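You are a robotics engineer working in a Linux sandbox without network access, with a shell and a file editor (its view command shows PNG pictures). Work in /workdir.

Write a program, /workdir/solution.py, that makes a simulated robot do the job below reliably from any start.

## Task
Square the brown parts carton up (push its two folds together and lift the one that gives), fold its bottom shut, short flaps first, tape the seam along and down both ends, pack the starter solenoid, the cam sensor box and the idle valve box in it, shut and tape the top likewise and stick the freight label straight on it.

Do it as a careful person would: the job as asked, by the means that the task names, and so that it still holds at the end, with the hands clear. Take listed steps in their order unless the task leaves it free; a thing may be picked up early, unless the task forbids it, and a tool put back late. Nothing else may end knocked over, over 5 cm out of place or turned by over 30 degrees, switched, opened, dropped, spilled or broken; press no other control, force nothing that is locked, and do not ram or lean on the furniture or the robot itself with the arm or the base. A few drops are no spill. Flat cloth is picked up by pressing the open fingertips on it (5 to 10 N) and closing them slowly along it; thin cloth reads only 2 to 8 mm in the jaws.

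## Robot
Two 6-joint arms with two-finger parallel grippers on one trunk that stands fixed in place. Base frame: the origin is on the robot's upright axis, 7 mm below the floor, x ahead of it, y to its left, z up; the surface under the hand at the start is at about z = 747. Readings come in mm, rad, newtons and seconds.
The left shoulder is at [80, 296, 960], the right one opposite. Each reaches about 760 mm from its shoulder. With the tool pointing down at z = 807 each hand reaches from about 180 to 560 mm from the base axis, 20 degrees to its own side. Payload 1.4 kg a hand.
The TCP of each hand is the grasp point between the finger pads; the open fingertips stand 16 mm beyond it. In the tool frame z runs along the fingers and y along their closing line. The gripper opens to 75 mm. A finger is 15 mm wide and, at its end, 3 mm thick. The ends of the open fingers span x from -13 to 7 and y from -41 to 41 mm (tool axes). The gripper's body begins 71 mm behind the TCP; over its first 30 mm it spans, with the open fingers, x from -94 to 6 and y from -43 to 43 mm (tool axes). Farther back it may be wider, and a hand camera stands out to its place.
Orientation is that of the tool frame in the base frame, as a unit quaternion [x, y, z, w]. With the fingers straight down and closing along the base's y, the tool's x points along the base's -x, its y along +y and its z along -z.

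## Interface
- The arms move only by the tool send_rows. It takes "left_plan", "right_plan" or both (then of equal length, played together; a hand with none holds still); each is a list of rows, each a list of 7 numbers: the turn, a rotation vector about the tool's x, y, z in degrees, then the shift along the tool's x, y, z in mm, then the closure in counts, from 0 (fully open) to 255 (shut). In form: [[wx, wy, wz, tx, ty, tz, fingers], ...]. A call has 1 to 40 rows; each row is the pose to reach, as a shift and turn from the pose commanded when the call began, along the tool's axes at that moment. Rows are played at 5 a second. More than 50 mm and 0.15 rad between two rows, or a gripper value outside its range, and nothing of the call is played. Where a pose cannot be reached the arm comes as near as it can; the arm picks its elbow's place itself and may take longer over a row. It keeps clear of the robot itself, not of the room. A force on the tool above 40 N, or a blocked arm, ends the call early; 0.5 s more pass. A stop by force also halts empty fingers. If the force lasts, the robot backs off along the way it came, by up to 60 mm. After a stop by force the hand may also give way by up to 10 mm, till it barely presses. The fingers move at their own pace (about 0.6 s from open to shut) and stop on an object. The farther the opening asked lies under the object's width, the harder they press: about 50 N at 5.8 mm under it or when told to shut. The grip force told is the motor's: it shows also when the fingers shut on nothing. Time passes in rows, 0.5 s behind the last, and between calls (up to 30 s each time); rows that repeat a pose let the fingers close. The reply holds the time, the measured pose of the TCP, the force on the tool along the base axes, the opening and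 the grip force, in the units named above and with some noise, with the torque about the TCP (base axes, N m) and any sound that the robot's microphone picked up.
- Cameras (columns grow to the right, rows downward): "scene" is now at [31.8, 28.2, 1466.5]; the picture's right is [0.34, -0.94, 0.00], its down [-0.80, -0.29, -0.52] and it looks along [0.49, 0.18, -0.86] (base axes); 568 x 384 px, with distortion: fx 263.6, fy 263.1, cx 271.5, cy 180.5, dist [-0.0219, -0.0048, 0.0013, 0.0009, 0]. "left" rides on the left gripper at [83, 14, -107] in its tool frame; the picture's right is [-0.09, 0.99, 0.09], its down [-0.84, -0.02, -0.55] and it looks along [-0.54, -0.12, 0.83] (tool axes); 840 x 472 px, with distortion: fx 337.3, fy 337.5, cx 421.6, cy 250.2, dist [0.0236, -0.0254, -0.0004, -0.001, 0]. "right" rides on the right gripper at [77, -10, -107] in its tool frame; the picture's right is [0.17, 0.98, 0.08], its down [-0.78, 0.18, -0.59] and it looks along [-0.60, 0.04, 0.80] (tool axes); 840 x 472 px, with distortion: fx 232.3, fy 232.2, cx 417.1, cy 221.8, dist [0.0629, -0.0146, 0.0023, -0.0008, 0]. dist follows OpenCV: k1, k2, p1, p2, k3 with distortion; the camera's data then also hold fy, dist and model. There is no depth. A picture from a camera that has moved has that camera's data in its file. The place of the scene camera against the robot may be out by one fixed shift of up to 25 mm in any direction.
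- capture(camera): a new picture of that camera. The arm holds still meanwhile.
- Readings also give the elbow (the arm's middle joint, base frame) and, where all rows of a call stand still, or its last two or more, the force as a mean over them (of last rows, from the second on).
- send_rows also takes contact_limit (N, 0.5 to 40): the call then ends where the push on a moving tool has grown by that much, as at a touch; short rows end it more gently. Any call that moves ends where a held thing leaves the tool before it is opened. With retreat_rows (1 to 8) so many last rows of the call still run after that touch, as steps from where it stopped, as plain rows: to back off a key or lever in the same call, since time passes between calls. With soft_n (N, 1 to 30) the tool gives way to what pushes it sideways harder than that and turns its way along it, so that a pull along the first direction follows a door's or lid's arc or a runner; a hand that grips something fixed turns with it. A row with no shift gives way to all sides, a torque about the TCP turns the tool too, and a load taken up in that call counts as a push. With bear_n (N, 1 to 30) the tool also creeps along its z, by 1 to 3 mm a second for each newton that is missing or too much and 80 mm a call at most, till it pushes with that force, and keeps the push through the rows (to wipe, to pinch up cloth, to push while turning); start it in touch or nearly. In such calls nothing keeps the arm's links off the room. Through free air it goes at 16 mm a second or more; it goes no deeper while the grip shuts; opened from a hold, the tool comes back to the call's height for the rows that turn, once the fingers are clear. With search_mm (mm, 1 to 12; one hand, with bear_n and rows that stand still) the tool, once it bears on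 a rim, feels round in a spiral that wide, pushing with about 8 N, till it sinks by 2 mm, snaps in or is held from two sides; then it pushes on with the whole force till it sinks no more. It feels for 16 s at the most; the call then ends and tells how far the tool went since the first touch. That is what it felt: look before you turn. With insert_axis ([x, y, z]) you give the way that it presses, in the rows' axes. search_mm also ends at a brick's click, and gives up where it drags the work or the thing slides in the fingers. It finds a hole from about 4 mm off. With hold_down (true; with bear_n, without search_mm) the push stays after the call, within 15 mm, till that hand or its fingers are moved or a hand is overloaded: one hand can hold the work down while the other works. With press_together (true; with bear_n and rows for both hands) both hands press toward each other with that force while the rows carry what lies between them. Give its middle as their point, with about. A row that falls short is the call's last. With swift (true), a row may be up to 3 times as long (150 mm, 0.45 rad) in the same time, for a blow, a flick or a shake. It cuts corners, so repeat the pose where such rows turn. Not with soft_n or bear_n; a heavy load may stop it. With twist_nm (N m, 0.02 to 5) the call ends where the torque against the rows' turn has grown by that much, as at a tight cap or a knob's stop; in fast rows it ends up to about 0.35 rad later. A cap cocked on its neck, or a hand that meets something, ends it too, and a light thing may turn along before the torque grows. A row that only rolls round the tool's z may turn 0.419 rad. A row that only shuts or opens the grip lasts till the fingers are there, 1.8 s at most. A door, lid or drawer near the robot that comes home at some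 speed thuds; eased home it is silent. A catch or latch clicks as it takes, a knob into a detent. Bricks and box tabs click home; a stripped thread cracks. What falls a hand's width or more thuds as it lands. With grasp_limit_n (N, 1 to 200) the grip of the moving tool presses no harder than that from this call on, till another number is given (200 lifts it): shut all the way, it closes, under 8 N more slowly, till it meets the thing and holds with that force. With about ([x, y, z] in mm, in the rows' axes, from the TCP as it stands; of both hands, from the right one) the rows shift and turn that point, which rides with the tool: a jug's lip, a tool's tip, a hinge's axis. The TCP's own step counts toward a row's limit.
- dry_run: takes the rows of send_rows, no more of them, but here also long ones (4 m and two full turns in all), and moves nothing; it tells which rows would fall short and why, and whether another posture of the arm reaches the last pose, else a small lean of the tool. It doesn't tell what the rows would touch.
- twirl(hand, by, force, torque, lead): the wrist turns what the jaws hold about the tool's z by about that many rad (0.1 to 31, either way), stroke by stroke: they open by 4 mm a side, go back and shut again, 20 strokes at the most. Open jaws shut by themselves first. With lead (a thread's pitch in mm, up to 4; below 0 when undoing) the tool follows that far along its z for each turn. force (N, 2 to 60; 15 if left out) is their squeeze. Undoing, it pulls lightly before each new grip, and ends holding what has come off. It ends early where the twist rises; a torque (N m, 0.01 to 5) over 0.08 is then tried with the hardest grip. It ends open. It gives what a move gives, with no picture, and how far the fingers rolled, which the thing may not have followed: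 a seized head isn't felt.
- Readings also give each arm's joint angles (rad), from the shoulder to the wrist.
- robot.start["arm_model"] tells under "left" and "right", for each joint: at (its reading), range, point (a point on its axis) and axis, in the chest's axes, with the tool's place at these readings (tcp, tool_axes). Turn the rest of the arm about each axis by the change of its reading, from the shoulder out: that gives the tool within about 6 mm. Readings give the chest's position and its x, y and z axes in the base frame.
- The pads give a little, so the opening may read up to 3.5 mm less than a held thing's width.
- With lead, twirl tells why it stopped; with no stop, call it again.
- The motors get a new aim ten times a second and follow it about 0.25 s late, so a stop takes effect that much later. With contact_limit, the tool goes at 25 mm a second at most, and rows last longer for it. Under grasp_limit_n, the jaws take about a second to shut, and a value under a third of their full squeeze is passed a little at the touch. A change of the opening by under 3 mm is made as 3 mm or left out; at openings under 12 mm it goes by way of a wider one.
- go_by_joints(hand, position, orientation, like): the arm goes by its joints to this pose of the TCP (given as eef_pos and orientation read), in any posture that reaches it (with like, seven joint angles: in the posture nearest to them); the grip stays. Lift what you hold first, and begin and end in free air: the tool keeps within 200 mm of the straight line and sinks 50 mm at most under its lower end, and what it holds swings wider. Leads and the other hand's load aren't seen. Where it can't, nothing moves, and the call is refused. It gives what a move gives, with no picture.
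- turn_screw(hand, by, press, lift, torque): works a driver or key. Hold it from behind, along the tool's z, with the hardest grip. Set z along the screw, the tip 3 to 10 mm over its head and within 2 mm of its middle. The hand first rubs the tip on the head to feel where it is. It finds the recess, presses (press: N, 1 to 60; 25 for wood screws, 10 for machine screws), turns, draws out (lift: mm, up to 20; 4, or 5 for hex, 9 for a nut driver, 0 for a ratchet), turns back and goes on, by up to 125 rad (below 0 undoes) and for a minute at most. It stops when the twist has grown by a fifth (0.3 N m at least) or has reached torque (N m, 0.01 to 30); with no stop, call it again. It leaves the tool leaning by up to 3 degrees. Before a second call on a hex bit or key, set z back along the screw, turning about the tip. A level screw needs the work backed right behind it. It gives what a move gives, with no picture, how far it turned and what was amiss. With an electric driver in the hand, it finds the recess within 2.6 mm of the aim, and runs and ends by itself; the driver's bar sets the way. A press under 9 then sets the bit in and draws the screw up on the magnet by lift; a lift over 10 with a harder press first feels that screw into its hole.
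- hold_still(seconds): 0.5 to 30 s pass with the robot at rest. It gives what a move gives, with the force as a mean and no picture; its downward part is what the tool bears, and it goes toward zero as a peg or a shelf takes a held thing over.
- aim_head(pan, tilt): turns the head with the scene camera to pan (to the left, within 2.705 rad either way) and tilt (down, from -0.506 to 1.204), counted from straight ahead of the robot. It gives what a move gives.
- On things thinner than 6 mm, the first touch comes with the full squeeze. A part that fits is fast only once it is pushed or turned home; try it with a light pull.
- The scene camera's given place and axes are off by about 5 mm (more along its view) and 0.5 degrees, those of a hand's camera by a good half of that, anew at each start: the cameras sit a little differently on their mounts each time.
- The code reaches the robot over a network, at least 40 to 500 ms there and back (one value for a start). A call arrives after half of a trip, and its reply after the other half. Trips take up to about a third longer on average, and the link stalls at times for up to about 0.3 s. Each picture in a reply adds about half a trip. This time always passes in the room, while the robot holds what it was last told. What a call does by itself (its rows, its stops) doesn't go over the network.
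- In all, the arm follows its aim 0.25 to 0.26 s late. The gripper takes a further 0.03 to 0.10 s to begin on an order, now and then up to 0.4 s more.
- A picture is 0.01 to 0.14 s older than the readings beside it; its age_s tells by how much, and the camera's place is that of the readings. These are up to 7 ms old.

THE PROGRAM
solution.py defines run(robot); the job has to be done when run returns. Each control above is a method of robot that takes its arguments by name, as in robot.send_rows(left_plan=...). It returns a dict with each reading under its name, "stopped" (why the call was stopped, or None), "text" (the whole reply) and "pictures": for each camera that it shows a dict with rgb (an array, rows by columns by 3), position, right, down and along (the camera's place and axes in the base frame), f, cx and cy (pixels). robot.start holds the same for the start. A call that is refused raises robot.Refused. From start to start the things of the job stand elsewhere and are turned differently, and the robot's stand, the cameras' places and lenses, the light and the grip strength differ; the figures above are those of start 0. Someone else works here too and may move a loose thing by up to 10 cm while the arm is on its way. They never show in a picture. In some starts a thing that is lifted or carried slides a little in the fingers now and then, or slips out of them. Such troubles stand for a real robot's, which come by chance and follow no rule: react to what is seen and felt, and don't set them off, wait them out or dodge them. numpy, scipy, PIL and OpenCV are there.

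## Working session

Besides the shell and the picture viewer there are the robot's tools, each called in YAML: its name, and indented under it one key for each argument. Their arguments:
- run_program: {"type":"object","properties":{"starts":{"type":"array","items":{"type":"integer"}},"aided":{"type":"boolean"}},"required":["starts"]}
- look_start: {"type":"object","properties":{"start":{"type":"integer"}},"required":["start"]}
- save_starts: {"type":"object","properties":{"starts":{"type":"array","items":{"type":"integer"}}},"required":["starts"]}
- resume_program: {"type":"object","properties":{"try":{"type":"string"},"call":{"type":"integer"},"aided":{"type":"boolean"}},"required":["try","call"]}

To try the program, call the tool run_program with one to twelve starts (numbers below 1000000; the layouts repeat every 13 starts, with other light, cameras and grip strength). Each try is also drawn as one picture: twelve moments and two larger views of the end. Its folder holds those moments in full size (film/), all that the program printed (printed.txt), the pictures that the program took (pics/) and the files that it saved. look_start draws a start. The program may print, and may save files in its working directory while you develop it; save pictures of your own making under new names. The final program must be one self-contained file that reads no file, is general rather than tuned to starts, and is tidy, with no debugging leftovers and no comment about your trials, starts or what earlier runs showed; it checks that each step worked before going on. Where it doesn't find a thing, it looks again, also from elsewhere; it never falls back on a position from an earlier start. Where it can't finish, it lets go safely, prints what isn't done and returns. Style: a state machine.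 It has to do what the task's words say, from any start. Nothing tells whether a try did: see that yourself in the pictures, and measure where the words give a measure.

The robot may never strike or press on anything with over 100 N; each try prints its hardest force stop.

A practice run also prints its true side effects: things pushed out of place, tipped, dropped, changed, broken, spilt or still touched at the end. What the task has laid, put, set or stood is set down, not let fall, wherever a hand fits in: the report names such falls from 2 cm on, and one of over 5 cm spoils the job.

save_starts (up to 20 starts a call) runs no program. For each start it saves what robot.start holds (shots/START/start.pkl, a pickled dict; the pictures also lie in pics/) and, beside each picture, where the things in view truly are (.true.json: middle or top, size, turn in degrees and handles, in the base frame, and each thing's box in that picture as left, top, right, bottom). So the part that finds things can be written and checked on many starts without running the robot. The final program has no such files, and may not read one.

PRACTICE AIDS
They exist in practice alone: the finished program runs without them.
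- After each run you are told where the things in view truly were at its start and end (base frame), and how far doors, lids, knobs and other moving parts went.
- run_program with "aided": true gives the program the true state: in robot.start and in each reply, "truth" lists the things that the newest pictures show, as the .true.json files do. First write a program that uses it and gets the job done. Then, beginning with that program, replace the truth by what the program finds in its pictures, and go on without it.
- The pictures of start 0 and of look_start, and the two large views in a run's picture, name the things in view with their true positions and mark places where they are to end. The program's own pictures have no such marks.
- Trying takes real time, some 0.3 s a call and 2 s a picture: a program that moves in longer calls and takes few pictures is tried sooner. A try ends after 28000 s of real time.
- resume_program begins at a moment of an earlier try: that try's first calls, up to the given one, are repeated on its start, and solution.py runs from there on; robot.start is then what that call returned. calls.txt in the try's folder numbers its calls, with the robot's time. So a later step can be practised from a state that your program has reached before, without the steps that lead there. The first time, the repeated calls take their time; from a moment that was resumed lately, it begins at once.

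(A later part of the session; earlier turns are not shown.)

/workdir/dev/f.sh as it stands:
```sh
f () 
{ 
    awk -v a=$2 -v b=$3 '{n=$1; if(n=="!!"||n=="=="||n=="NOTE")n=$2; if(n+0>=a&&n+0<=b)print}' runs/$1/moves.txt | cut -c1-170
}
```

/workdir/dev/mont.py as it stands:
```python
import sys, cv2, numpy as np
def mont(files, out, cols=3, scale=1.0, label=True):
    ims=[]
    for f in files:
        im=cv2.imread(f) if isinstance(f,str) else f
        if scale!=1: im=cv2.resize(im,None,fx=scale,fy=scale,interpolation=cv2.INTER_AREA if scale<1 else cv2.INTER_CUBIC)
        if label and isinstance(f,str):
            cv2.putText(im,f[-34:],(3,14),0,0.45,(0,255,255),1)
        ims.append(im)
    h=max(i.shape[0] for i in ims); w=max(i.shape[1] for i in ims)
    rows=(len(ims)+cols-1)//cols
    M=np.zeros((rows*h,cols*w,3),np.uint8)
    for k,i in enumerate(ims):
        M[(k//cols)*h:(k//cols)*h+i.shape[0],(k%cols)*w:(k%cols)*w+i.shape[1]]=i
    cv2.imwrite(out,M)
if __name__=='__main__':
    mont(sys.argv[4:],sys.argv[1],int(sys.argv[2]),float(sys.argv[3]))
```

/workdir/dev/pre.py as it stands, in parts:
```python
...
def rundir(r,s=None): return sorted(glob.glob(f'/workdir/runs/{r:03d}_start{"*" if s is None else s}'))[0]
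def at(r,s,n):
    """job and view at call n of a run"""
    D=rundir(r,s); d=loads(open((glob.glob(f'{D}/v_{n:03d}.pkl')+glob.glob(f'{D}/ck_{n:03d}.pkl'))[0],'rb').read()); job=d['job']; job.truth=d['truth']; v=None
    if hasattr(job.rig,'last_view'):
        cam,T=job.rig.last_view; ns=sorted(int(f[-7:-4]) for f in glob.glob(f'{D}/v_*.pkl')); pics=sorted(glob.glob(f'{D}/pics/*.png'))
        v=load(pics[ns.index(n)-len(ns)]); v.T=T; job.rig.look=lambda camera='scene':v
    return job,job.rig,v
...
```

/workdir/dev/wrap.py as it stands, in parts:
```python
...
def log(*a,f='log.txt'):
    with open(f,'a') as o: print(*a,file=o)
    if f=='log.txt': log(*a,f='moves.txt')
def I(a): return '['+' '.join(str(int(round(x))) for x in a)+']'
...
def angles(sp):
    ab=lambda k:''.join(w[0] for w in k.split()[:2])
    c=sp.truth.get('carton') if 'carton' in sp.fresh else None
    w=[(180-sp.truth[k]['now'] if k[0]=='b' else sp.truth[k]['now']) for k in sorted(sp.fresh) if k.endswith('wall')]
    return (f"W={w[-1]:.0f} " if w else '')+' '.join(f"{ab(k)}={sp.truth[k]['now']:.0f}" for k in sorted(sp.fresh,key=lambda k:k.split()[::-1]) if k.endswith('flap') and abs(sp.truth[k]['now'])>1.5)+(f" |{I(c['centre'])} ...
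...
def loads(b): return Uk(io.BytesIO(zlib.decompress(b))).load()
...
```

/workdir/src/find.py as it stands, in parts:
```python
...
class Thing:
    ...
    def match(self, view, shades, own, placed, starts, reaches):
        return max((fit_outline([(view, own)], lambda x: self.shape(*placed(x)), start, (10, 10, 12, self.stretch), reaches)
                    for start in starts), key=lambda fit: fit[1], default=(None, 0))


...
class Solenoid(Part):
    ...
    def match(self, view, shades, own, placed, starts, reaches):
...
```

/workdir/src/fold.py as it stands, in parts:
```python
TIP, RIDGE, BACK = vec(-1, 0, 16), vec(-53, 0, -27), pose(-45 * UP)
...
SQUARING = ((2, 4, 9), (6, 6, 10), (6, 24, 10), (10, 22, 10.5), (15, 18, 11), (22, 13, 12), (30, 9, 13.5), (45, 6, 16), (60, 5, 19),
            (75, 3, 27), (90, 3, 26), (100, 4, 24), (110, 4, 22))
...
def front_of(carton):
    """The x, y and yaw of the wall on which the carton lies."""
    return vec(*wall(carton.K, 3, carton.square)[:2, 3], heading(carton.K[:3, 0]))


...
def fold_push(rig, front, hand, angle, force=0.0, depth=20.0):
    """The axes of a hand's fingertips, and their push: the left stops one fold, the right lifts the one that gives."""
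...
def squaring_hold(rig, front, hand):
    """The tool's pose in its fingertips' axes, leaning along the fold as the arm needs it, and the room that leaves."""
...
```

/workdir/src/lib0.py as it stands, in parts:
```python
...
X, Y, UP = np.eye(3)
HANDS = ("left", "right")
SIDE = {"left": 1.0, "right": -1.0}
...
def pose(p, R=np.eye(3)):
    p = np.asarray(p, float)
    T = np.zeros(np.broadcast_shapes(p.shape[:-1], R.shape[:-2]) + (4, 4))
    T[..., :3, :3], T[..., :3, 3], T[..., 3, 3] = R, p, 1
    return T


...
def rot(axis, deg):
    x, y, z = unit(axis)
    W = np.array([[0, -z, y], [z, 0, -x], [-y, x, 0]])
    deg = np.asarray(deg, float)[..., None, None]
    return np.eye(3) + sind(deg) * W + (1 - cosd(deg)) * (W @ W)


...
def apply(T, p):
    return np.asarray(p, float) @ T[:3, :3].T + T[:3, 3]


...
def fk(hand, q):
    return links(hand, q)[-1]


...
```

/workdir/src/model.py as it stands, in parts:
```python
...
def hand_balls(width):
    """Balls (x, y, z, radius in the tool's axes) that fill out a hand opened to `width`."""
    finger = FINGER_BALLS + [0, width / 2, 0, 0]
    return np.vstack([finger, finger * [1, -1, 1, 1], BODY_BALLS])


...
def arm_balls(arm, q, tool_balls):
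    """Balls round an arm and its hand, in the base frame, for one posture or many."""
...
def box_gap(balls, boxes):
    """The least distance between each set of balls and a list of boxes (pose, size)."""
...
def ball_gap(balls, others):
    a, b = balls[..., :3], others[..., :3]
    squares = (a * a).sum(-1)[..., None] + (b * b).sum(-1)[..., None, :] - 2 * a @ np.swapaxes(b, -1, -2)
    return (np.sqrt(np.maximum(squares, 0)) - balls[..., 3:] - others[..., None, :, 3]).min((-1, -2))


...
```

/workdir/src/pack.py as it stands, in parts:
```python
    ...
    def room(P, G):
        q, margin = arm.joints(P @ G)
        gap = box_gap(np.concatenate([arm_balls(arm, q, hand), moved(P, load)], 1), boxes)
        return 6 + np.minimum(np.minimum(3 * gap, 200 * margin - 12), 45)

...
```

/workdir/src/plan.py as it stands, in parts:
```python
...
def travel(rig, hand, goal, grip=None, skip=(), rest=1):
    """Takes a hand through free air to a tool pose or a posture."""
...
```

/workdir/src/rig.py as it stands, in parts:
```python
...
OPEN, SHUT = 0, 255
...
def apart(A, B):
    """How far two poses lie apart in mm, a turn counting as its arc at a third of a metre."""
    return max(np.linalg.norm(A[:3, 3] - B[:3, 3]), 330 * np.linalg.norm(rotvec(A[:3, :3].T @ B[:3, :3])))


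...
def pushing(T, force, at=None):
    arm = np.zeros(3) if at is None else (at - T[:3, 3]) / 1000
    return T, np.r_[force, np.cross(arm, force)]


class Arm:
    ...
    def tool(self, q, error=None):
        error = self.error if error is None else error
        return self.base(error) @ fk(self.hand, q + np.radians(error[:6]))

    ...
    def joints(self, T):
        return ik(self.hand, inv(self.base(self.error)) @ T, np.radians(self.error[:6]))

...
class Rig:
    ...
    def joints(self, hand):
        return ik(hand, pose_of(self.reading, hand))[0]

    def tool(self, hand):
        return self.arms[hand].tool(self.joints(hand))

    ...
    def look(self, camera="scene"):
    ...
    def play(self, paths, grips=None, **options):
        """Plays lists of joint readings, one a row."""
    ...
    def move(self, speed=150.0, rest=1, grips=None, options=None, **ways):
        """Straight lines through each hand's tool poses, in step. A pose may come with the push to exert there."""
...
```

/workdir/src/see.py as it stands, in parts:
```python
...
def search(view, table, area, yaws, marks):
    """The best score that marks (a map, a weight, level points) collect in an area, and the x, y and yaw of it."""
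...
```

```bash
cd /workdir; . dev/f.sh; grep "^7[01]\b\|^ *7[01] " runs/093_start68/calls.txt | cut -c1-400; f 093_start68 90 160 | grep -v "park\|withdraw\|back_off" | cut -c1-150; f 084_start44 66 72 | cut -c1-150;  sed -n '/^def bend_plan/,$p' src/fold.py
```

```text
70 164.8 s send_rows
71 170.3 s send_rows
  90 square_up<square l[461 75 777] d[-7 7 -12] r[1 2 0] F[-1 2 -2] o0.0
  92 square_up<square r[459 -74 855] d[2 12 -1] r[3 -1 0] F[-2 -2 0] o0.0
  93 square_up<square r[412 -271 894] d[-1 0 -2] r[0 0 0] F[0 1 0] o0.0
95  seen 0 [461 -70 -111] d [-1 21 -8] 91 [0 0 0 0] [78 0 0 65 0 78] |  |[478 -35 749] y-111 t0
== 95 stand 0 231 s cpu 20
95 carry [440 -110 90] [440 -110 105]
  96 travel<reach_for_carton r[375 86 875] d[-2 -1 0] r[0 0 0] F[-1 -3 0] o40.0
  98 pinch<carry r[398 80 840] d[0 1 4] r[0 0 0] F[-1 -1 0] o40.0
  99 pinch<carry r[401 84 842] d[3 5 7] r[1 -1 0] F[1 0 2] o2.5
  100 carry<stand r[395 78 873] d[-2 -1 -8] r[0 1 0] F[1 0 -1] o2.5
  101 travel<carry r[436 -227 1032] d[-4 -2 -9] r[-1 2 0] F[-1 1 0] o2.5
  102 carry<stand r[440 -226 998] d[0 -1 2] r[0 0 0] F[0 0 0] o2.5
  103 unpinch<carry r[440 -226 998] d[0 -1 2] r[0 0 0] F[1 0 0] o39.4
  104 unpinch<carry r[404 -226 1020] d[3 0 2] r[0 0 0] F[0 0 0] o39.4
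106  seen 0 [422 -114 102] d [-18 -4 12] 79 [0 0 0 0] [91 10] |  |[507 -116 878] y100 t90
== 106 fold_bottom_short 0 264 s cpu 23
106 bend 1 0
  107 travel<reach_for_carton r[365 -2 1038] d[0 -1 1] r[0 0 0] F[-2 -2 -2] o39.4
  109 pinch<bend r[386 0 1000] d[-1 1 3] r[0 0 0] F[1 2 0] o39.4
  110 pinch<bend r[387 -1 1000] d[0 1 3] r[0 0 0] F[0 0 0] o2.5
  111 bend<bend_short r[400 -58 971] d[2 -1 2] r[0 0 0] F[1 0 3] o2.5
  112 bend<bend_short r[394 -35 992] d[1 0 3] r[1 0 0] F[-2 0 1] o2.5
  113 unpinch<bend r[394 -35 991] d[1 0 3] r[0 0 0] F[-1 -1 0] o19.6
  114 unpinch<bend r[375 -57 1021] d[0 0 -2] r[0 0 0] F[0 0 0] o19.6
116  seen 0 [437 -111 109] d [15 3 7] 83 [26 0 0 0] [91 83] |  |[521 -100 878] y106 t90
116 tuck 0
116 steady 1
  117 travel<reach_for_carton r[374 31 1037] d[0 -1 1] r[0 0 0] F[-2 -4 -2] o75.0
  119 tuck<fold_bottom_short r[381 -6 939] d[0 -4 27] r[0 -2 0] F[-4 -1 16] o75.0
  120 tuck<fold_bottom_short r[391 -20 940] d[4 10 31] r[2 -4 1] F[-4 1 14] o54.9
  121 tuck<fold_bottom_short r[382 -25 897] d[-3 -4 -9] r[-2 2 0] F[2 1 1] o37.9
  122 tuck<fold_bottom_short r[376 -21 890] d[-7 -6 -8] r[-2 2 0] F[0 0 1] o23.8
  123 tuck<fold_bottom_short r[376 -21 889] d[-7 -6 -9] r[-2 2 0] F[-1 0 0] o61.9
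  124 tuck<fold_bottom_short r[383 -15 1008] d[0 0 -1] r[0 0 0] F[0 0 -1] o74.8
!! 125 a short flap has not gone in @ tuck<fold_bottom_short<step<run
== 125 fold_bottom_short 1 317 s cpu 24
127  seen 0 [467 -174 114] d [30 -64 6] 82 [26 0 0 0] [89 89] |  |[550 -158 878] y113 t90
127 tuck 0
127 steady 1
  128 travel<reach_for_carton r[392 -38 1038] d[0 0 1] r[0 0 0] F[0 -1 0] o74.8
  130 tuck<fold_bottom_short r[404 -76 938] d[2 -4 26] r[-1 -3 0] F[-4 -1 17] o75.0
  131 tuck<fold_bottom_short r[417 -89 940] d[7 9 30] r[2 -4 1] F[-4 1 14] o54.8
  132 tuck<fold_bottom_short r[417 -89 939] d[10 1 32] r[1 -5 0] F[-4 -2 15] o37.8
  133 tuck<fold_bottom_short r[397 -90 884] d[-8 -7 -14] r[-2 3 0] F[-1 -1 -1] o23.8
  134 tuck<fold_bottom_short r[396 -89 886] d[-9 -6 -13] r[-2 2 0] F[1 0 -1] o61.8
  135 tuck<fold_bottom_short r[405 -84 1009] d[-1 -1 0] r[0 0 0] F[-1 0 -1] o74.8
!! 136 a short flap has not gone in @ tuck<fold_bottom_short<step<run
== 136 fold_bottom_short 2 345 s cpu 25
138  seen 0 [512 -222 124] d [45 -47 9] 83 [29 0 0 0] [92 92] | W=83  |[588 -191 878] y123 t90
138 tuck 0
138 steady 1
  139 travel<reach_for_carton r[415 -102 1037] d[-2 0 0] r[0 0 0] F[-2 -1 -2] o74.8
  141 tuck<fold_bottom_short r[437 -131 938] d[6 1 26] r[0 -3 0] F[-3 0 16] o74.7
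  142 tuck<fold_bottom_short r[452 -149 940] d[8 7 30] r[1 -4 1] F[-4 1 14] o54.4
  143 tuck<fold_bottom_short r[455 -151 939] d[15 -3 32] r[0 -6 0] F[-3 0 14] o38.5
  144 tuck<fold_bottom_short r[459 -146 937] d[22 -4 38] r[-1 -8 -1] F[-4 -2 16] o24.6
  145 tuck<fold_bottom_short r[459 -141 937] d[22 1 39] r[0 -8 -1] F[-3 0 15] o61.6
  146 tuck<fold_bottom_short r[437 -142 1009] d[0 0 1] r[0 0 0] F[-2 -1 -1] o74.5
148  seen 0 [547 -256 126] d [35 -34 3] 85 [88 0 0 0] [98 98] | W=86  |[621 -219 878] y125 t90
148 bend 1 2
148 steady 1
  149 travel<reach_for_carton r[586 -369 1026] d[0 -3 -1] r[0 0 0] F[-1 0 1] o39.6
  151 pinch<bend r[614 -348 998] d[-1 0 0] r[0 0 0] F[-1 1 0] o39.6
  152 pinch<bend r[616 -349 999] d[1 0 1] r[0 0 0] F[-1 0 0] o2.5
  153 bend<bend_short r[587 -307 977] d[0 1 0] r[0 0 0] F[0 0 3] o2.5
  154 bend<bend_short r[599 -326 992] d[-1 0 1] r[0 0 0] F[-1 0 0] o2.5
  155 unpinch<bend r[598 -325 992] d[-1 1 1] r[0 0 0] F[-1 0 0] o19.5
  156 unpinch<bend r[566 -336 1017] d[2 0 0] r[0 0 0] F[0 0 1] o19.5
158  seen 0 [537 -257 131] d [-10 -1 4] 85 [88 0 19 0] [95 90] | W=86  |[607 -215 878] y129 t90
158 tuck 2
!! 158 a short flap is out of reach @ handiest<tuck<fold_bottom_short<step
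  66 travel<reach_for_carton r[366 -426 824] d[2 0 1] r[0 0 0] F[-1 1 1] o0.0
  68 square_up<square l[418 -5 767] d[1 1 3] r[0 0 0] F[-1 1 1] o0.0 r[367 -428 768] d[2 -2 1] r[0 0 0] F[1 -1 1] o0.0
  69 square_up<square l[416 -5 751] d[-1 1 1] r[0 0 0] F[0 0 3] o0.0 r[366 -427 755] d[2 0 1] r[0 0 0] F[0 0 0] o0.0
!! 71 a move ended early, stopped in row 22 (right hand): the force on the tool passed its limit at 85 N (the readin @ square_up<square<step<run
  71 square_up<square l[420 -2 753] d[0 0 0] r[0 0 0] F[0 0 -1] o0.0 r[398 -237 914] d[0 0 0] r[0 0 0] F[-2 -2 1] o0.0
== 71 square 1 176 s cpu 18
  72 withdraw<step l[419 -8 758] d[-2 -5 5] r[-2 0 -1] F[-1 1 2] o19.5
def bend_plan(rig, carton, end, side):
    """The room, the hand, the angle and the way for breaking a flap's crease."""
    best = (-np.inf,)
    for fold in ((54, 46), (78, 70, 62))[side % 2]:
        ways, own = crease_ways(carton, end, side, np.linspace(0, fold, 4))
        for hand in HANDS:
            spare = np.minimum(leeway(rig, hand, ways, ("carton", "arm"), 14), 3 * own)
            spare = np.minimum(spare, 100 * rig.margin(hand, ways[:, [0, 3]] @ BACK).min(1) + 8)
            best = max(best, (spare.max(), hand, fold, ways[np.argmax(spare)]), key=lambda b: b[0])
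        if best[0] > 12:
            break
    return best


def steady(rig, carton, end, sides, hand, other_balls, spread=0.0):
    """Holds the carton down by one of these unfolded flaps and draws that outward by `spread`, clear of the other
    arm's balls. False if there is no room."""
    G, room = flap_pinches(carton, end, sides)
    room = np.minimum(pinch_room(rig, hand, carton.K, G), np.minimum(3 * room, 25))
    G, room = carton.K @ G[room > 0], room[room > 0]
    room = np.minimum(room, [ball_gap(balls, other_balls.reshape(-1, 4)) - 20 for balls in swept(rig, hand, G, 40)])
    if room.max(initial=0) < 3:
        return False
    T = G[np.argmax(room - 0.03 * np.linalg.norm((G - carton.K)[:, :2, 3], axis=1))]
    outward = T[:3, 1] * np.sign(T[:3, 1] @ (T - carton.K)[:3, 3])
    pinch(rig, hand, T)
    rig.move(speed=80, rest=0, **{hand: pushing(pose(spread * outward) @ T, -6 * UP)})
    return True


def bend(rig, carton, end, side, neighbour=None):
    """Pinches a flap, twists the carton square by it, and breaks its crease. A neighbour is held out of its way."""
    room, hand, fold, way = bend_plan(rig, carton, end, side)
    if room <= 0:
        raise Failed("a flap is out of reach")
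    helped = neighbour and steady(rig, carton, end, [neighbour], OTHER[hand], swept(rig, hand, way, 40), 9)
    pinch(rig, hand, way[0])
    press = (2.8, 5.0)[side % 2]
    rig.move(speed=90, rest=2, **{hand: [pushing(T, -share * press * UP, carton.K[:3, 3])
                                         for T, share in zip(way[1:], (0.35, 0.75, 0.95, 1))]})
    jammed = apart(rig.tool(hand), way[-1]) > 45 or rig.opening(hand) > 15
    rig.move(speed=120, **{hand: list(way[:1:-1]) if jammed else [way[3], blend(way[2], way[3], 0.6)]})
    carton.square = max(carton.square, 88.0)
    carton.become(rig, carton.folded(end, side, 18 if jammed else rest_angle(fold)))
    unpinch(rig, hand, 20)
    if helped:
        unpinch(rig, OTHER[hand], 40)
    if jammed:
        raise Failed("something keeps a flap from folding")


def tuck(rig, carton, side, reach=48.0):
    """Pushes a bent short bottom flap down with one open finger; the jaws then over-fold it, so that it stays."""
    H, start = hinge(carton.K, side, BOTTOM, carton.square), carton.bottom[side]
    angles = np.r_[start - 22, np.linspace(start, 135, 7)]
    tips = np.array([apply(turn(Y, -a), [3, 0, reach]) for a in angles])
    tips = np.vstack([tips[0] + 45 * UP, tips])
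    R = np.array([rot(X, lean) @ frame(-UP, face * X) for lean in range(-30, 31, 6) for face in (1, -1)])
    tools = np.concatenate([tip_at(s * Y + 39 * X, R, TIP) for s in range(-50, 51, 10)])
    ways = H @ pose(tips)[None] @ tools[:, None]
    own = box_gap(moved(ways, hand_balls(75)), without_flap(carton, BOTTOM, side)).min(1)
    hand, way = handiest(rig, ways, 75, 3 * own, "a short flap is out of reach")
    steadied = steady(rig, carton, BOTTOM, np.flatnonzero(carton.bottom < 15), OTHER[hand], swept(rig, hand, way[::2], 75))
    reach_for_carton(rig, hand, way[0], OPEN)
    rig.move(speed=70, rest=2, **{hand: [pushing(T, -np.interp(a - start, (0, 30), (0, 5)) * UP, apply(H, tip))
                                         for T, a, tip in zip(way[1:], angles, tips[1:])]})
    for width in (55, 38, 24):
        depth = math.sqrt(reach ** 2 - min(width - 7, 34) ** 2)
        T = pose(H[:3, :3] @ (vec(3 - width / 2, 0, -depth) - tips[-1] - 39 * X)) @ way[-1]
        with suppress(Slipped):
            rig.move(speed=60, rest=2, grips={hand: closure(width)}, **{hand: pushing(T, -3 * UP)})
    resisted = (rig.tool(hand) - T)[2, 3] > -2.5
    rig.grip(rows=2, **{hand: closure(62)})
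    rig.move(speed=70, grips={hand: OPEN}, **{hand: [way[-1], way[-3], pose(70 * UP) @ way[-3]]})
    if resisted:
        carton.become(rig, carton.folded(BOTTOM, side, rest_angle(157)))
    park(rig, hand)
    if steadied:
        unpinch(rig, OTHER[hand], 40)
    if not resisted:
        raise Failed("a short flap has not gone in")


def ridge_tools(yaws, point=RIDGE, pitch=47):
    """Tool poses that lay the sloped edge of the shut fingers about level along these headings, a point of it at the origin."""
    return np.array([tip_at(np.zeros(3), rot(UP, yaw) @ rot(X, lean) @ rot(Y, pitch) @ frame(-UP, Y), point)
                     for yaw in yaws for lean in range(-30, 31, 10)])


def press_shut(rig, carton, end, side):
    """Lays the fingers' edge on the edge of a bent long flap and presses it shut, which leaves it half shut."""
    H, start = hinge(carton.K, side, end), carton.flaps(end)[side]
    angles = np.linspace(start, 90, 5)
    edges = np.array([apply(turn(Y, -a), [2, 0, FLAP]) for a in angles])
    edges = np.vstack([edges[0] + 30 * UP, edges, edges[1] + 45 * UP])
    tools = np.concatenate([pose(along * Y) @ ridge_tools([yaw], vec(-5, 0, 16) - vec(16, 0, 17) / cosd(yaw), 34)
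                            for along in range(-60, 61, 20) for yaw in range(-48, 49, 12)])
    hand, (above, *way, away) = handiest(rig, H @ pose(edges)[None] @ tools[:, None], 0.0, 22, "a long flap is out of reach",
                                         -0.05 * np.abs(tools[:, 1, 3]) - 12 * np.abs(tools[:, 1, 2]))
    reach_for_carton(rig, hand, above, SHUT)
    rig.move(speed=70, rest=2, **{hand: [pushing(T, -press * UP, apply(H, edge)) for T, edge, press in zip(way, edges[1:], (1, 4, 6.5, 8, 9))]})
    shut = (rig.tool(hand) - way[-1])[2, 3] < 22
    rig.move(speed=90, **{hand: [way[-1], way[2], away]})
    if not shut:
        raise Failed("a long flap does not shut")
    carton.become(rig, carton.folded(end, side, rest_angle(89)))


def push_down(rig, carton, end, side, fold=114, reach=56, press=4):
    """Pushes a bent short flap down on to the parts with the shut fingertips."""
    H, start = hinge(carton.K, side, end), carton.flaps(end)[side]
    angles, direction = np.r_[start - 24, np.linspace(start, fold, 6)], unit(-UP - 0.3 * H[:3, 0])
    tips = pose([apply(H @ turn(Y, -a), [2, 0, reach]) for a in angles])
    ways = tips[None] @ tip_at(np.zeros(3), attitudes(direction, 40, 10, 20), TIP)[:, None]
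    own = np.min([box_gap(moved(ways[:, k], behind_tips()), carton.folded(end, side, max(a, start)).boxes())
                  for k, a in enumerate(angles)], 0)
    ways = np.concatenate([pose(40 * UP) @ ways[:, :1], ways, pose(60 * UP) @ ways[:, 2:3]], 1)
    hand, (above, *way, away) = handiest(rig, ways, 0.0, np.minimum(3 * own + 6, 25), "a flap is out of reach",
                                         5 * ways[:, 0, :3, 2] @ direction)
    reach_for_carton(rig, hand, above, SHUT)
    rig.move(speed=70, rest=2, **{hand: [pushing(T, -np.interp(a - start, (0, 30), (0, press)) * UP)
                                         for T, a in zip(way, angles)]})
    rig.move(speed=90, **{hand: [way[-1], way[-3], away]})
    carton.become(rig, carton.folded(end, side, rest_angle(fold)))
```

View /workdir/runs/093_start68/film.png

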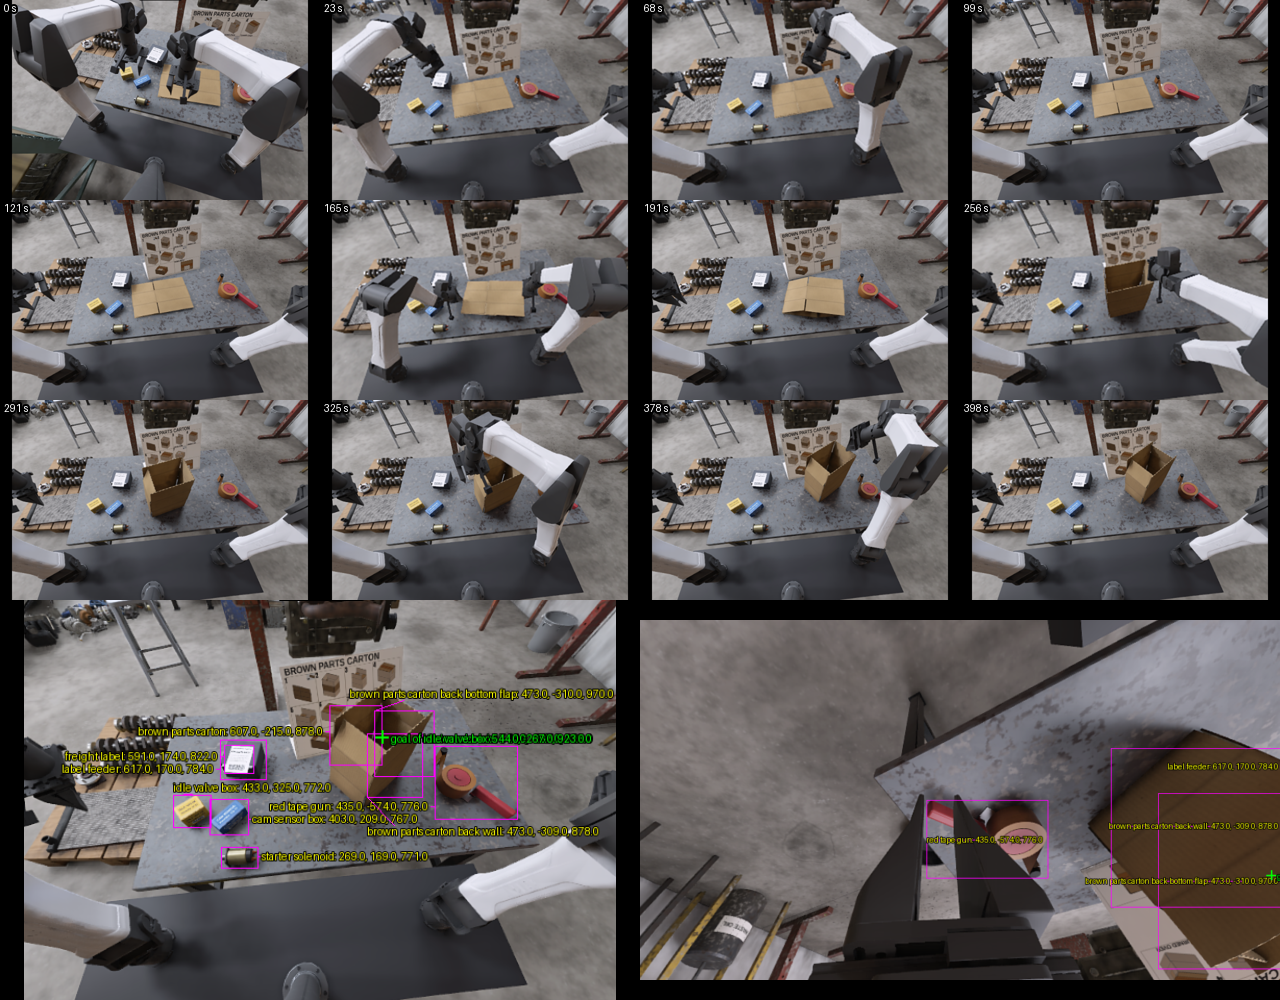

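```bash
cd /workdir; cat > dev/st1.py <<'E'
import re,glob
for d in sorted(glob.glob('runs/08[45]_start*')+glob.glob('runs/09[03]_start*')):
    L=open(d+'/moves.txt').read().split('\n'); o=[]; last=None
    for i,l in enumerate(L):
        if ' seen ' in l: last=l
        if re.match(r'\d+ square_up',l):
            nxt=next(x for x in L[i:] if ' seen ' in x)
            c=lambda s:[int(v) for v in re.search(r'\|\[(-?\d+) (-?\d+) \d+\] y(-?\d+)',s).groups()] if re.search(r'\|\[',s) else [0,0,0]
            o.append('slid'+str([b-a for a,b in zip(c(last),c(nxt))]).replace(',',''))
        if re.match(r'\d+ tuck',l):
            sq=re.search(r'\] (\d+) \[',last).group(1); seg=L[i:i+14]; t=next((x for x in seg if ' tuck<' in x and 'd[' in x),None)
            if t: o.append(f"sq{sq} {t.split()[2][0]}{'S' if any('steady<' in x for x in seg) else '-'} dz{re.search(r'd.(-?[0-9]+) (-?[0-9]+) (-?[0-9]+)',t).group(3)}")
    print(d[5:],*o,sep=' | ')
E
python3 dev/st1.py
```

```text
084_start41 | slid[9 10 4] | sq87 lS dz-7 | sq88 rS dz0
084_start44 | slid[7 60 2] | slid[14 45 -5] | sq86 lS dz-7 | sq87 rS dz-4
084_start46 | slid[18 34 -1] | sq87 lS dz-4 | sq87 rS dz-1
084_start47 | slid[12 15 5] | sq87 lS dz-3 | sq88 rS dz-3
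084_start48 | slid[11 25 3] | sq86 lS dz-3 | sq88 rS dz-2
084_start49 | slid[12 32 -1] | sq85 lS dz3 | sq87 rS dz-4
084_start50 | slid[16 39 1] | sq86 lS dz-8 | sq87 rS dz-3
084_start51 | slid[18 25 2] | sq85 lS dz-2 | sq88 rS dz-4
085_start53 | slid[15 31 2] | sq88 lS dz-8 | sq88 rS dz-3
085_start54 | slid[-73 -165 8]
085_start55 | slid[12 35 2] | sq84 lS dz-3 | sq88 rS dz-2
085_start57 | slid[4 10 0] | slid[16 39 3] | sq86 lS dz-1 | sq87 rS dz-4
085_start58 | slid[12 20 3] | sq85 lS dz-7 | sq88 rS dz-2
085_start59 | slid[6 8 -1] | slid[-9 -32 1] | slid[20 37 1] | sq88 lS dz-9 | sq89 rS dz-1
085_start60 | slid[12 10 3] | sq86 lS dz2 | sq88 rS dz-1
085_start62 | slid[2 7 0] | slid[4 -5 -1] | slid[11 1 -2]
090_start65 | slid[8 17 3] | sq86 lS dz-7 | sq86 rS dz-3
090_start66 | slid[14 30 0] | sq87 lS dz-4 | sq87 rS dz1
090_start67
090_start70 | slid[19 41 1] | sq85 lS dz5 | sq87 rS dz-3
090_start71 | slid[22 45 0] | sq86 lS dz1 | sq86 rS dz-3
090_start72 | slid[26 35 0] | sq84 lS dz-2 | sq86 rS dz-3
090_start73 | slid[15 24 1] | sq87 lS dz0 | sq88 rS dz0
090_start75 | slid[15 44 -1] | sq84 lS dz1 | sq87 rS dz33
093_start66 | slid[18 37 -1] | sq87 lS dz-3 | sq87 rS dz-1
093_start67 | slid[10 9 -1] | sq87 lS dz-4 | sq88 rS dz-1
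093_start68 | slid[2 1 0] | slid[16 64 -8] | sq83 r- dz27 | sq82 r- dz26 | sq83 r- dz26
093_start69 | slid[13 15 2] | sq87 lS dz-3 | sq88 rS dz0
093_start70 | slid[19 42 1] | sq87 lS dz-1 | sq87 rS dz-3
093_start74 | slid[23 35 4] | sq88 lS dz-7 | sq87 rS dz-4
093_start76 | slid[15 36 0] | sq87 lS dz-8 | sq87 rS dz0
093_start77 | slid[23 34 1] | sq84 lS dz-1 | sq87 rS dz-3
```

```bash
cd /workdir; cat > dev/st2.py <<'E'
import re,glob
for d in sorted(glob.glob('runs/08[45]_start*')+glob.glob('runs/09[03]_start*')):
    L=open(d+'/moves.txt').read().split('\n')
    k=[i for i,l in enumerate(L) if l.startswith('==') and ' fold_bottom_short 0' in l]
    if not k: continue
    s=[l for l in L[:k[0]] if ' seen ' in l]
    sq=[l for l in L[:k[0]] if 'square_up<' in l]
    g=lambda l:re.search(r'\] (\d+) \[',l).group(1)+' '+(re.search(r'W=\d+',l) or [''])[0]
    print(d[5:],'lying',g(s[-2]),'standing',g(s[-1]),'|',re.search(r'r\[[^r]*r.*?(d\[.*?\]).*(F\[.*?\])',sq[-4]).groups(),re.search(r'(d\[.*?\]).*(F\[.*?\])',sq[-2]).groups())
E
python3 dev/st2.py
```

```text
084_start41 lying 88 W=88 standing 88  | ('d[4 2 -2]', 'F[-2 -4 0]') ('d[-1 -5 14]', 'F[-2 -3 5]')
084_start44 lying 87 W=87 standing 79 W=81 | ('d[6 6 -5]', 'F[0 -4 0]') ('d[5 14 4]', 'F[-1 -2 2]')
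084_start46 lying 88 W=88 standing 86  | ('d[-1 1 5]', 'F[-1 -2 2]') ('d[4 7 5]', 'F[-1 -2 2]')
084_start47 lying 89  standing 85  | ('d[7 3 -4]', 'F[-1 -3 0]') ('d[2 -4 14]', 'F[-2 -3 6]')
084_start48 lying 88 W=88 standing 86  | ('d[1 1 -3]', 'F[0 -3 2]') ('d[3 1 8]', 'F[-2 -2 4]')
084_start49 lying 89 W=88 standing 71 W=72 | ('d[2 4 11]', 'F[-1 -2 3]') ('d[3 6 8]', 'F[-2 -1 3]')
084_start50 lying 87  standing 84  | ('d[0 2 1]', 'F[-3 -4 1]') ('d[5 9 2]', 'F[-2 -2 2]')
084_start51 lying 88  standing 84  | ('d[4 4 -1]', 'F[-3 -4 0]') ('d[3 3 9]', 'F[-2 -2 4]')
085_start53 lying 89  standing 85 W=87 | ('d[9 9 7]', 'F[0 -2 2]') ('d[5 5 7]', 'F[-1 -2 4]')
085_start55 lying 90 W=90 standing 82  | ('d[3 6 2]', 'F[0 -3 1]') ('d[1 7 4]', 'F[-1 -2 2]')
085_start57 lying 89  standing 86  | ('d[2 5 0]', 'F[-2 -1 2]') ('d[3 8 4]', 'F[-1 -2 3]')
085_start58 lying 89  standing 84  | ('d[3 6 7]', 'F[0 -2 2]') ('d[2 -1 11]', 'F[-1 -3 5]')
085_start59 lying 92 W=92 standing 85  | ('d[1 3 -6]', 'F[-3 -2 0]') ('d[6 8 2]', 'F[-2 -1 2]')
085_start60 lying 89  standing 85  | ('d[4 4 0]', 'F[-1 -2 0]') ('d[-1 -6 15]', 'F[-1 -3 6]')
090_start65 lying 89 W=89 standing 85  | ('d[6 7 4]', 'F[1 -2 1]') ('d[-1 -2 14]', 'F[-2 -3 5]')
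090_start66 lying 89  standing 84  | ('d[7 9 3]', 'F[-2 -3 1]') ('d[2 4 6]', 'F[0 -3 4]')
090_start70 lying 88  standing 86  | ('d[4 4 3]', 'F[-2 -2 1]') ('d[4 11 1]', 'F[0 -1 1]')
090_start71 lying 88  standing 84 W=85 | ('d[1 3 3]', 'F[-2 -3 1]') ('d[5 11 -1]', 'F[-1 -1 1]')
090_start72 lying 88 W=88 standing 83  | ('d[3 2 5]', 'F[-1 -2 2]') ('d[7 8 2]', 'F[-1 -2 2]')
090_start73 lying 89  standing 86  | ('d[1 1 1]', 'F[-1 -2 1]') ('d[2 0 10]', 'F[-1 -2 5]')
090_start75 lying 87 W=86 standing 67 W=70 | ('d[-2 -9 26]', 'F[-4 1 12]') ('d[3 10 0]', 'F[0 0 2]')
093_start66 lying 89  standing 86  | ('d[7 8 3]', 'F[0 -2 2]') ('d[4 7 4]', 'F[-1 -2 4]')
093_start67 lying 89 W=89 standing 85  | ('d[3 5 0]', 'F[-1 -2 2]') ('d[-1 -6 16]', 'F[-1 -5 6]')
093_start68 lying 91  standing 79  | ('d[-10 -18 1]', 'F[-3 -7 2]') ('d[2 12 -1]', 'F[-2 -2 0]')
093_start69 lying 89 W=88 standing 85  | ('d[0 1 1]', 'F[-3 -3 1]') ('d[0 -3 11]', 'F[-2 -3 5]')
093_start70 lying 88  standing 87  | ('d[4 5 4]', 'F[-1 -3 1]') ('d[4 11 2]', 'F[-2 -1 2]')
093_start74 lying 88  standing 84 W=86 | ('d[5 1 0]', 'F[-1 -3 2]') ('d[7 7 3]', 'F[-1 -1 2]')
093_start76 lying 88  standing 85  | ('d[0 1 3]', 'F[-2 -4 2]') ('d[4 7 3]', 'F[-1 -2 2]')
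093_start77 lying 88  standing 79  | ('d[1 2 2]', 'F[-1 -3 1]') ('d[5 7 3]', 'F[-1 -1 2]')
```

```bash
cd /workdir; cat > /tmp/a.py <<'E'
exec(open('/workdir/dev/pre.py').read())
for r,s,n in ((93,68,64),(84,44,64),(93,68,82)):
    job,rig,v=at(r,s,n); job=loads(open(f'{rundir(r,s)}/ck_{n:03d}.pkl','rb').read())['job']; rig=job.rig; carton=job.carton
    front=front_of(carton); holds={h:squaring_hold(rig,front,h)[0] for h in HANDS}
    u=rot(UP,front[2])@X; front[:2]-=9*u[:2]; last=None; rows=0
    print(r,s,I(front),{h:(I(holds[h][:3,3]),I(100*holds[h][:3,2]),I(100*holds[h][:3,0])) for h in HANDS})
    for st in SQUARING:
        k={h:fold_push(rig,front,h,*st) for h in HANDS}; T={h:k[h][0]@holds[h] for h in HANDS}
        q={h:rig.arms[h].joints(T[h])[0] for h in HANDS}; b={h:arm_balls(rig.arms[h],q[h],hand_balls(0)) for h in HANDS}
        if last: rows+=math.ceil(max(apart(T[h],last[0][h])+6*np.linalg.norm(k[h][1]-last[1][h][1]) for h in HANDS)/16)
        last=T,k
        if st[0]>=45: print(st,rows,I(T['right'][:3,3]),round(float(ball_gap(b['left'],b['right']))),{nm:round(float(box_gap(b['right'],bx))) for nm,bx in rig.room.items() if box_gap(b['right'],bx)<60})
E
python3 /tmp/a.py; grep -a "stop\|59 N" runs/093_start68/printed.txt | cut -c1-400; sed -n '68,72p' runs/093_start68/calls.txt; ls runs/093_start68/film
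```

```text
93 68 [462 -86 -103] {'left': ('[31 0 -11]', '[-67 0 74]', '[74 0 67]'), 'right': ('[7 0 -15]', '[-36 0 93]', '[93 0 36]')}
(45, 6, 16) 25 [401 -314 867] 308 {}
(60, 5, 19) 28 [408 -283 891] 279 {}
(75, 3, 27) 32 [416 -249 900] 245 {}
(90, 3, 26) 35 [426 -209 907] 202 {}
(100, 4, 24) 38 [432 -181 907] 163 {}
(110, 4, 22) 41 [439 -154 902] 154 {}
84 44 [425 -134 -101] {'left': ('[31 0 -11]', '[-67 0 74]', '[74 0 67]'), 'right': ('[3 0 -16]', '[-12 0 99]', '[99 0 12]')}
(45, 6, 16) 25 [377 -364 855] 313 {}
(60, 5, 19) 28 [383 -333 878] 284 {}
(75, 3, 27) 32 [389 -299 887] 248 {}
(90, 3, 26) 35 [397 -258 895] 207 {}
(100, 4, 24) 38 [403 -230 894] 176 {}
(110, 4, 22) 41 [408 -203 889] 163 {}
93 68 [464 -86 -103] {'left': ('[31 0 -11]', '[-67 0 74]', '[74 0 67]'), 'right': ('[7 0 -15]', '[-36 0 93]', '[93 0 36]')}
(45, 6, 16) 25 [403 -313 867] 308 {'carton': 29}
(60, 5, 19) 28 [411 -282 891] 279 {'carton': 52}
(75, 3, 27) 32 [419 -248 900] 245 {}
(90, 3, 26) 35 [428 -208 907] 202 {}
(100, 4, 24) 38 [435 -181 907] 164 {}
(110, 4, 22) 41 [441 -153 902] 154 {}
Trouble in squaring the carton up: a move ended early, stopped in row 23 (right hand): the force on the tool passed its limit at 59 N (the readings are from after the stop).
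68 156.8 s send_rows
69 159.1 s send_rows
70 164.8 s send_rows
71 170.3 s send_rows
72 172.4 s send_rows
00_0s.png
01_23s.png
02_68s.png
03_99s.png
04_121s.png
05_165s.png
06_191s.png
07_256s.png
08_291s.png
09_325s.png
10_378s.png
11_398s.png
```

```bash
cd /workdir; cat > /tmp/x.py <<'E'
def main(job):
    rig,carton=job.rig,job.carton; SPY.n=70
    front=front_of(carton); holds={h:squaring_hold(rig,front,h)[0] for h in HANDS}
    u=rot(UP,front[2])@X; first={h:pose(-9*SIDE[h]*u)@fold_push(rig,front,h,2,0)[0]@holds[h] for h in HANDS}; front[:2]-=9*u[:2]
    keys=lambda hand,stages:[pushing(T@holds[hand],*push) for T,*push in (fold_push(rig,front,hand,*st) for st in stages)]
    got=[]; real=rig.play
    def fake(paths,*a,**k):
        got.append(paths)
        for h in paths: rig.arms[h].command=fk(h,paths[h][-1])
    rig.play=fake
    for h in HANDS: rig.arms[h].grip=SHUT; rig.arms[h].command=fk(h,rig.arms[h].joints(first[h])[0])
    rig.move(speed=35,left=[first["left"],pushing(first["left"],-3*UP)],right=first["right"])
    rig.move(speed=80,**{h:keys(h,SQUARING) for h in HANDS}); del rig.play
    p=got[-1]; n=len(p['left']); k=math.ceil(n/2); log('rows',n,k)
    for h in HANDS: rig.arms[h].command=fk(h,p[h][k-1])
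    rig.reading=SPY.start
    rig.look(); log(angles(SPY))
    for a in range(k,n,4):
        for h in HANDS: rig.arms[h].lead=np.zeros(6)
        try: rig.play({h:p[h][a:a+4] for h in HANDS})
        finally: rig.look(); log(angles(SPY))
E
./mk runs/093_start68/ck_064.pkl /tmp/x.py
```

```text
(no output)
```

resume_program:
  try: "093_start68"
  call: 70
  aided: true

```text
start 68: the program ran to its end; ended at 179 s after 13 calls; force stops 0; side effects: wj carton right is still touched; wj carton left bottom is still touched; picture: runs/094_start68/film.png
truly, at the start (base frame, mm): brown parts carton middle [473.0, -12.0, 749.0], turned -85.0 degrees; starter solenoid middle [269.0, 169.0, 771.0], turned -92.0 degrees; brown parts carton inside top [429.0, -16.0, 830.0], turned -85.0 degrees; cam sensor box middle [403.0, 209.0, 767.0], turned -46.0 degrees; idle valve box middle [433.0, 325.0, 772.0], turned -55.0 degrees; freight label middle [591.0, 174.0, 822.0], turned -100.0 degrees; brown parts carton left bottom flap middle [383.0, 15.0, 755.0], turned to 0.0 degrees (shut 90.0, open 0.0); brown parts carton front bottom flap middle [382.0, -20.0, 749.0], turned to 0.0 degrees (shut 90.0, open 0.0); brown parts carton back bottom flap middle [397.0, -179.0, 758.0], turned to 0.0 degrees (shut 90.0, open 0.0); brown parts carton left wall middle [470.0, 23.0, 755.0], turned to 2.0 degrees (shut 90.0, open 0.0); brown parts carton back wall middle [488.0, -171.0, 758.0], turned to 178.0 degrees (shut 90.0, open 0.0); label feeder middle [617.0, 170.0, 784.0], turned -100.0 degrees; brown parts carton left top flap middle [557.0, 31.0, 755.0], turned to 0.0 degrees (shut 90.0, open 0.0); brown parts carton front top flap middle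 [564.0, -3.0, 749.0], turned to 0.0 degrees (shut 90.0, open 0.0); brown parts carton back top flap middle [579.0, -163.0, 758.0], turned to 0.0 degrees (shut 90.0, open 0.0)
truly, at the end (base frame, mm): brown parts carton middle [465.0, -94.0, 751.0], turned -102.0 degrees; starter solenoid middle [269.0, 169.0, 771.0], turned -92.0 degrees; brown parts carton inside top [422.0, -87.0, 833.0], turned -102.0 degrees; cam sensor box middle [403.0, 209.0, 767.0], turned -46.0 degrees; idle valve box middle [433.0, 325.0, 772.0], turned -55.0 degrees; freight label middle [591.0, 174.0, 822.0], turned -100.0 degrees; brown parts carton left wall middle [495.0, 47.0, 830.0], turned to 111.3 degrees (shut 90.0, open 0.0); brown parts carton left bottom flap middle [409.0, 61.0, 832.0], turned to 6.1 degrees (shut 90.0, open 0.0); brown parts carton right wall middle [448.0, -181.0, 826.0], turned to 111.3 degrees (shut 90.0, open 0.0); brown parts carton back wall middle [478.0, -40.0, 905.0], turned to 68.7 degrees (shut 90.0, open 0.0); brown parts carton right bottom flap middle [362.0, -164.0, 827.0], turned to -0.1 degrees (shut 90.0, open 0.0); brown parts carton right top flap middle [533.0, -199.0, 826.0], turned to 0.0 degrees (shut 90.0, open 0.0); brown parts carton back bottom flap middle [388.0, -22.0, 906.0], turned to -0.1 degrees (shut 90.0, open 0.0); brown parts carton left top flap middle [581.0, 29.0, 830.0], turned to -0.0 degrees (shut 90.0, open 0.0); brown parts carton front bottom flap middle [376.0, -75.0, 752.0], turned to 0.5 degrees (shut 90.0, open 0.0); brown parts carton back top flap middle [567.0, -59.0, 905.0], turned to 0.0 degrees (shut 90.0, open 0.0)
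truly, parts that move: brown parts carton left bottom flap turns from 90 (shut) to 0 (open) degrees: 0 at the start, 0 to 7.7 on the way, 6.1 at the end; brown parts carton front bottom flap turns from 90 (shut) to 0 (open) degrees: 0 at the start, 0 to 0.5 on the way, 0.5 at the end; brown parts carton back bottom flap turns from 90 (shut) to 0 (open) degrees: 0 at the start, -0.1 to 0.5 on the way, -0.1 at the end; brown parts carton left wall turns from 90 (shut) to 0 (open) degrees: 2 at the start, 2 to 111.3 on the way, 111.3 at the end; brown parts carton back wall turns from 90 (shut) to 0 (open) degrees: 178 at the start, 68.7 to 178 on the way, 68.7 at the end; brown parts carton left top flap turns from 90 (shut) to 0 (open) degrees: 0 at the start, 0 to 0 on the way, -0 at the end; brown parts carton front top flap turns from 90 (shut) to 0 (open) degrees: 0 at the start, 0 to 1.2 on the way, 1.2 at the end; brown parts carton back top flap turns from 90 (shut) to 0 (open) degrees: 0 at the start, 0 to 0 on the way, 0 at the end
```

```bash
cd /workdir; cut -c1-170 runs/094_start68/moves.txt; ls runs/094_start68/pics; python3 - <<'E'
import cv2,glob,numpy as np
fs=sorted(glob.glob('/workdir/runs/094_start68/pics/*scene.png'))[-7:-1]
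ims=[cv2.resize(cv2.imread(f)[90:260,160:420],None,fx=2,fy=2,interpolation=cv2.INTER_CUBIC) for f in fs]
cv2.imwrite('/tmp/m.jpg',np.vstack([np.hstack(ims[:3]),np.hstack(ims[3:6])]))
E
```

```text
rows 46 23
W=2  |[464 -89 765] y-103 t8
  72 main<run l[455 40 763] d[30 15 13] r[1 -5 4] F[-1 7 6] o0.0 r[398 -339 851] d[-6 -44 1] r[-10 1 -3] F[-2 -10 2] o0.0
W=2  |[464 -87 773] y-103 t12
  74 main<run l[455 41 763] d[25 7 17] r[0 -5 3] F[0 4 4] o0.0 r[399 -325 888] d[-12 -54 9] r[-12 2 -4] F[-5 -12 3] o0.0
W=2  |[465 -84 784] y-103 t18
  76 main<run l[456 42 763] d[22 1 19] r[-1 -5 2] F[0 4 5] o0.0 r[399 -310 915] d[-19 -67 21] r[-16 4 -3] F[-1 -12 6] o0.0
W=2  |[464 -80 792] y-104 t22
  78 main<run l[457 45 763] d[22 1 20] r[-2 -4 1] F[-1 5 7] o0.0 r[401 -289 946] d[-28 -93 44] r[-22 7 -1] F[-5 -18 8] o0.0
W=2  |[466 -74 802] y-104 t28
  80 main<run l[458 47 763] d[24 6 20] r[-1 -4 2] F[-1 6 5] o0.0 r[407 -271 967] d[-32 -116 71] r[-27 10 2] F[-4 -21 13] o0.0
W=2  |[468 -68 809] y-104 t32
  82 main<run l[458 48 762] d[23 6 20] r[-1 -4 2] F[0 6 4] o0.0 r[436 -159 918] d[-7 -23 25] r[-7 1 2] F[-1 0 9] o0.0
W=108 lb=7 |[465 -91 751] y-103 t1
092_scene.json
092_scene.png
094_scene.json
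094_scene.png
096_scene.json
096_scene.png
098_scene.json
098_scene.png
100_scene.json
100_scene.png
102_scene.json
102_scene.png
104_scene.json
104_scene.png
```

View /tmp/m.jpg

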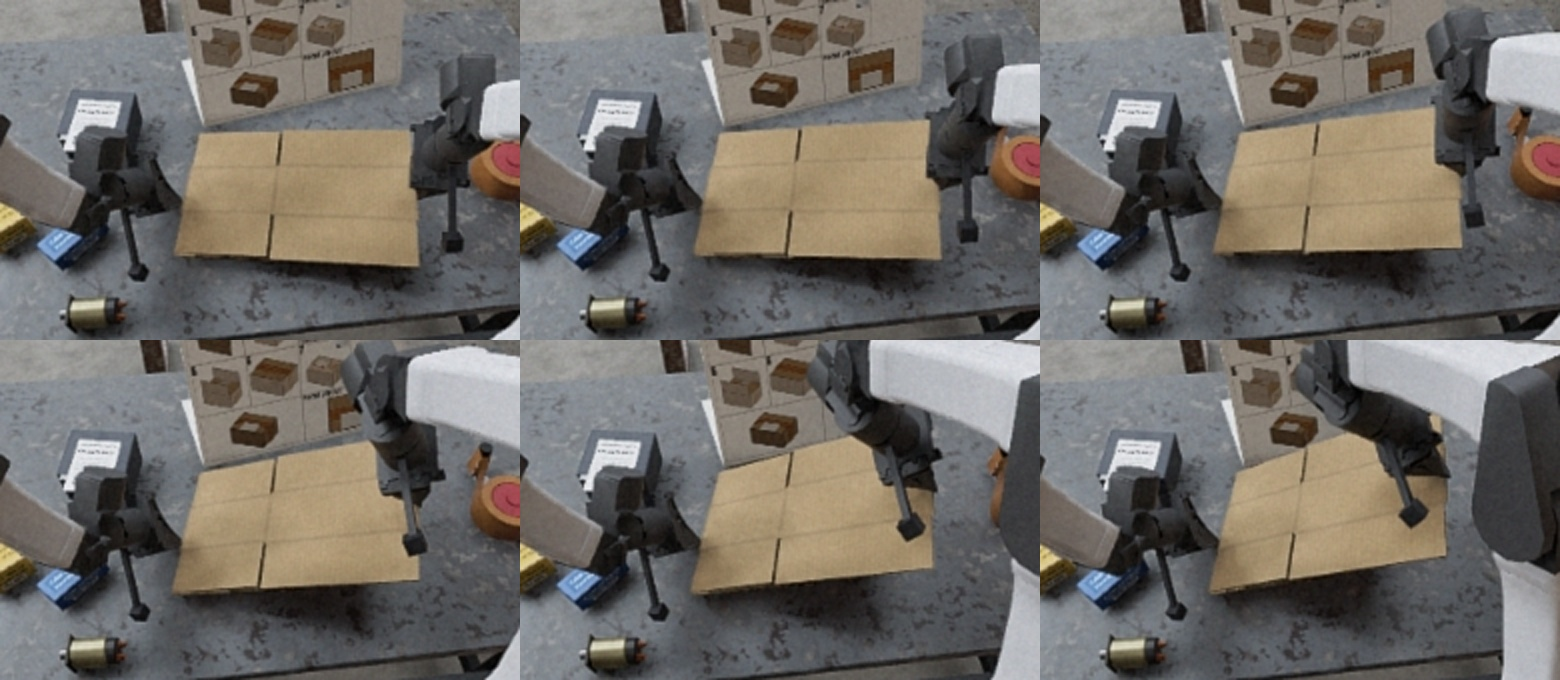

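```bash
cd /workdir; cat > /tmp/x.py <<'E'
def main(job):
    rig,carton=job.rig,job.carton
    front=front_of(carton); holds={h:squaring_hold(rig,front,h)[0] for h in HANDS}
    u=rot(UP,front[2])@X; first={h:pose(-9*SIDE[h]*u)@fold_push(rig,front,h,2,0)[0]@holds[h] for h in HANDS}; front[:2]-=9*u[:2]
    keys=lambda hand,stages:[pushing(T@holds[hand],*push) for T,*push in (fold_push(rig,front,hand,*st) for st in stages)]
    travel(rig, "left", pose(70 * UP) @ first["left"], SHUT, rest=0)
    travel(rig, "right", pose(70 * UP) @ first["right"], SHUT)
    rig.move(rest=0, **{h: pose(14 * UP) @ T for h, T in first.items()})
    rig.move(speed=35,left=[first["left"],pushing(first["left"],-3*UP)],right=first["right"])
    for st in [((2,4,9),(6,6,10),(10,14,10.5))]+[((10,f,10.5),) for f in (18,21,24,27,30,33,36)]+[((15,24,11),(22,15,12),(30,9,13.5)),((45,6,16),)]:
        rig.move(speed=80,rest=2,**{h:keys(h,st) for h in HANDS}); rig.look(); log(st[-1],round(np.linalg.norm(apply(rig.tool('left'),TIP)-apply(rig.tool('right'),TIP))),angles(SPY))
E
./mk runs/093_start68/ck_064.pkl /tmp/x.py
```

```text
(no output)
```

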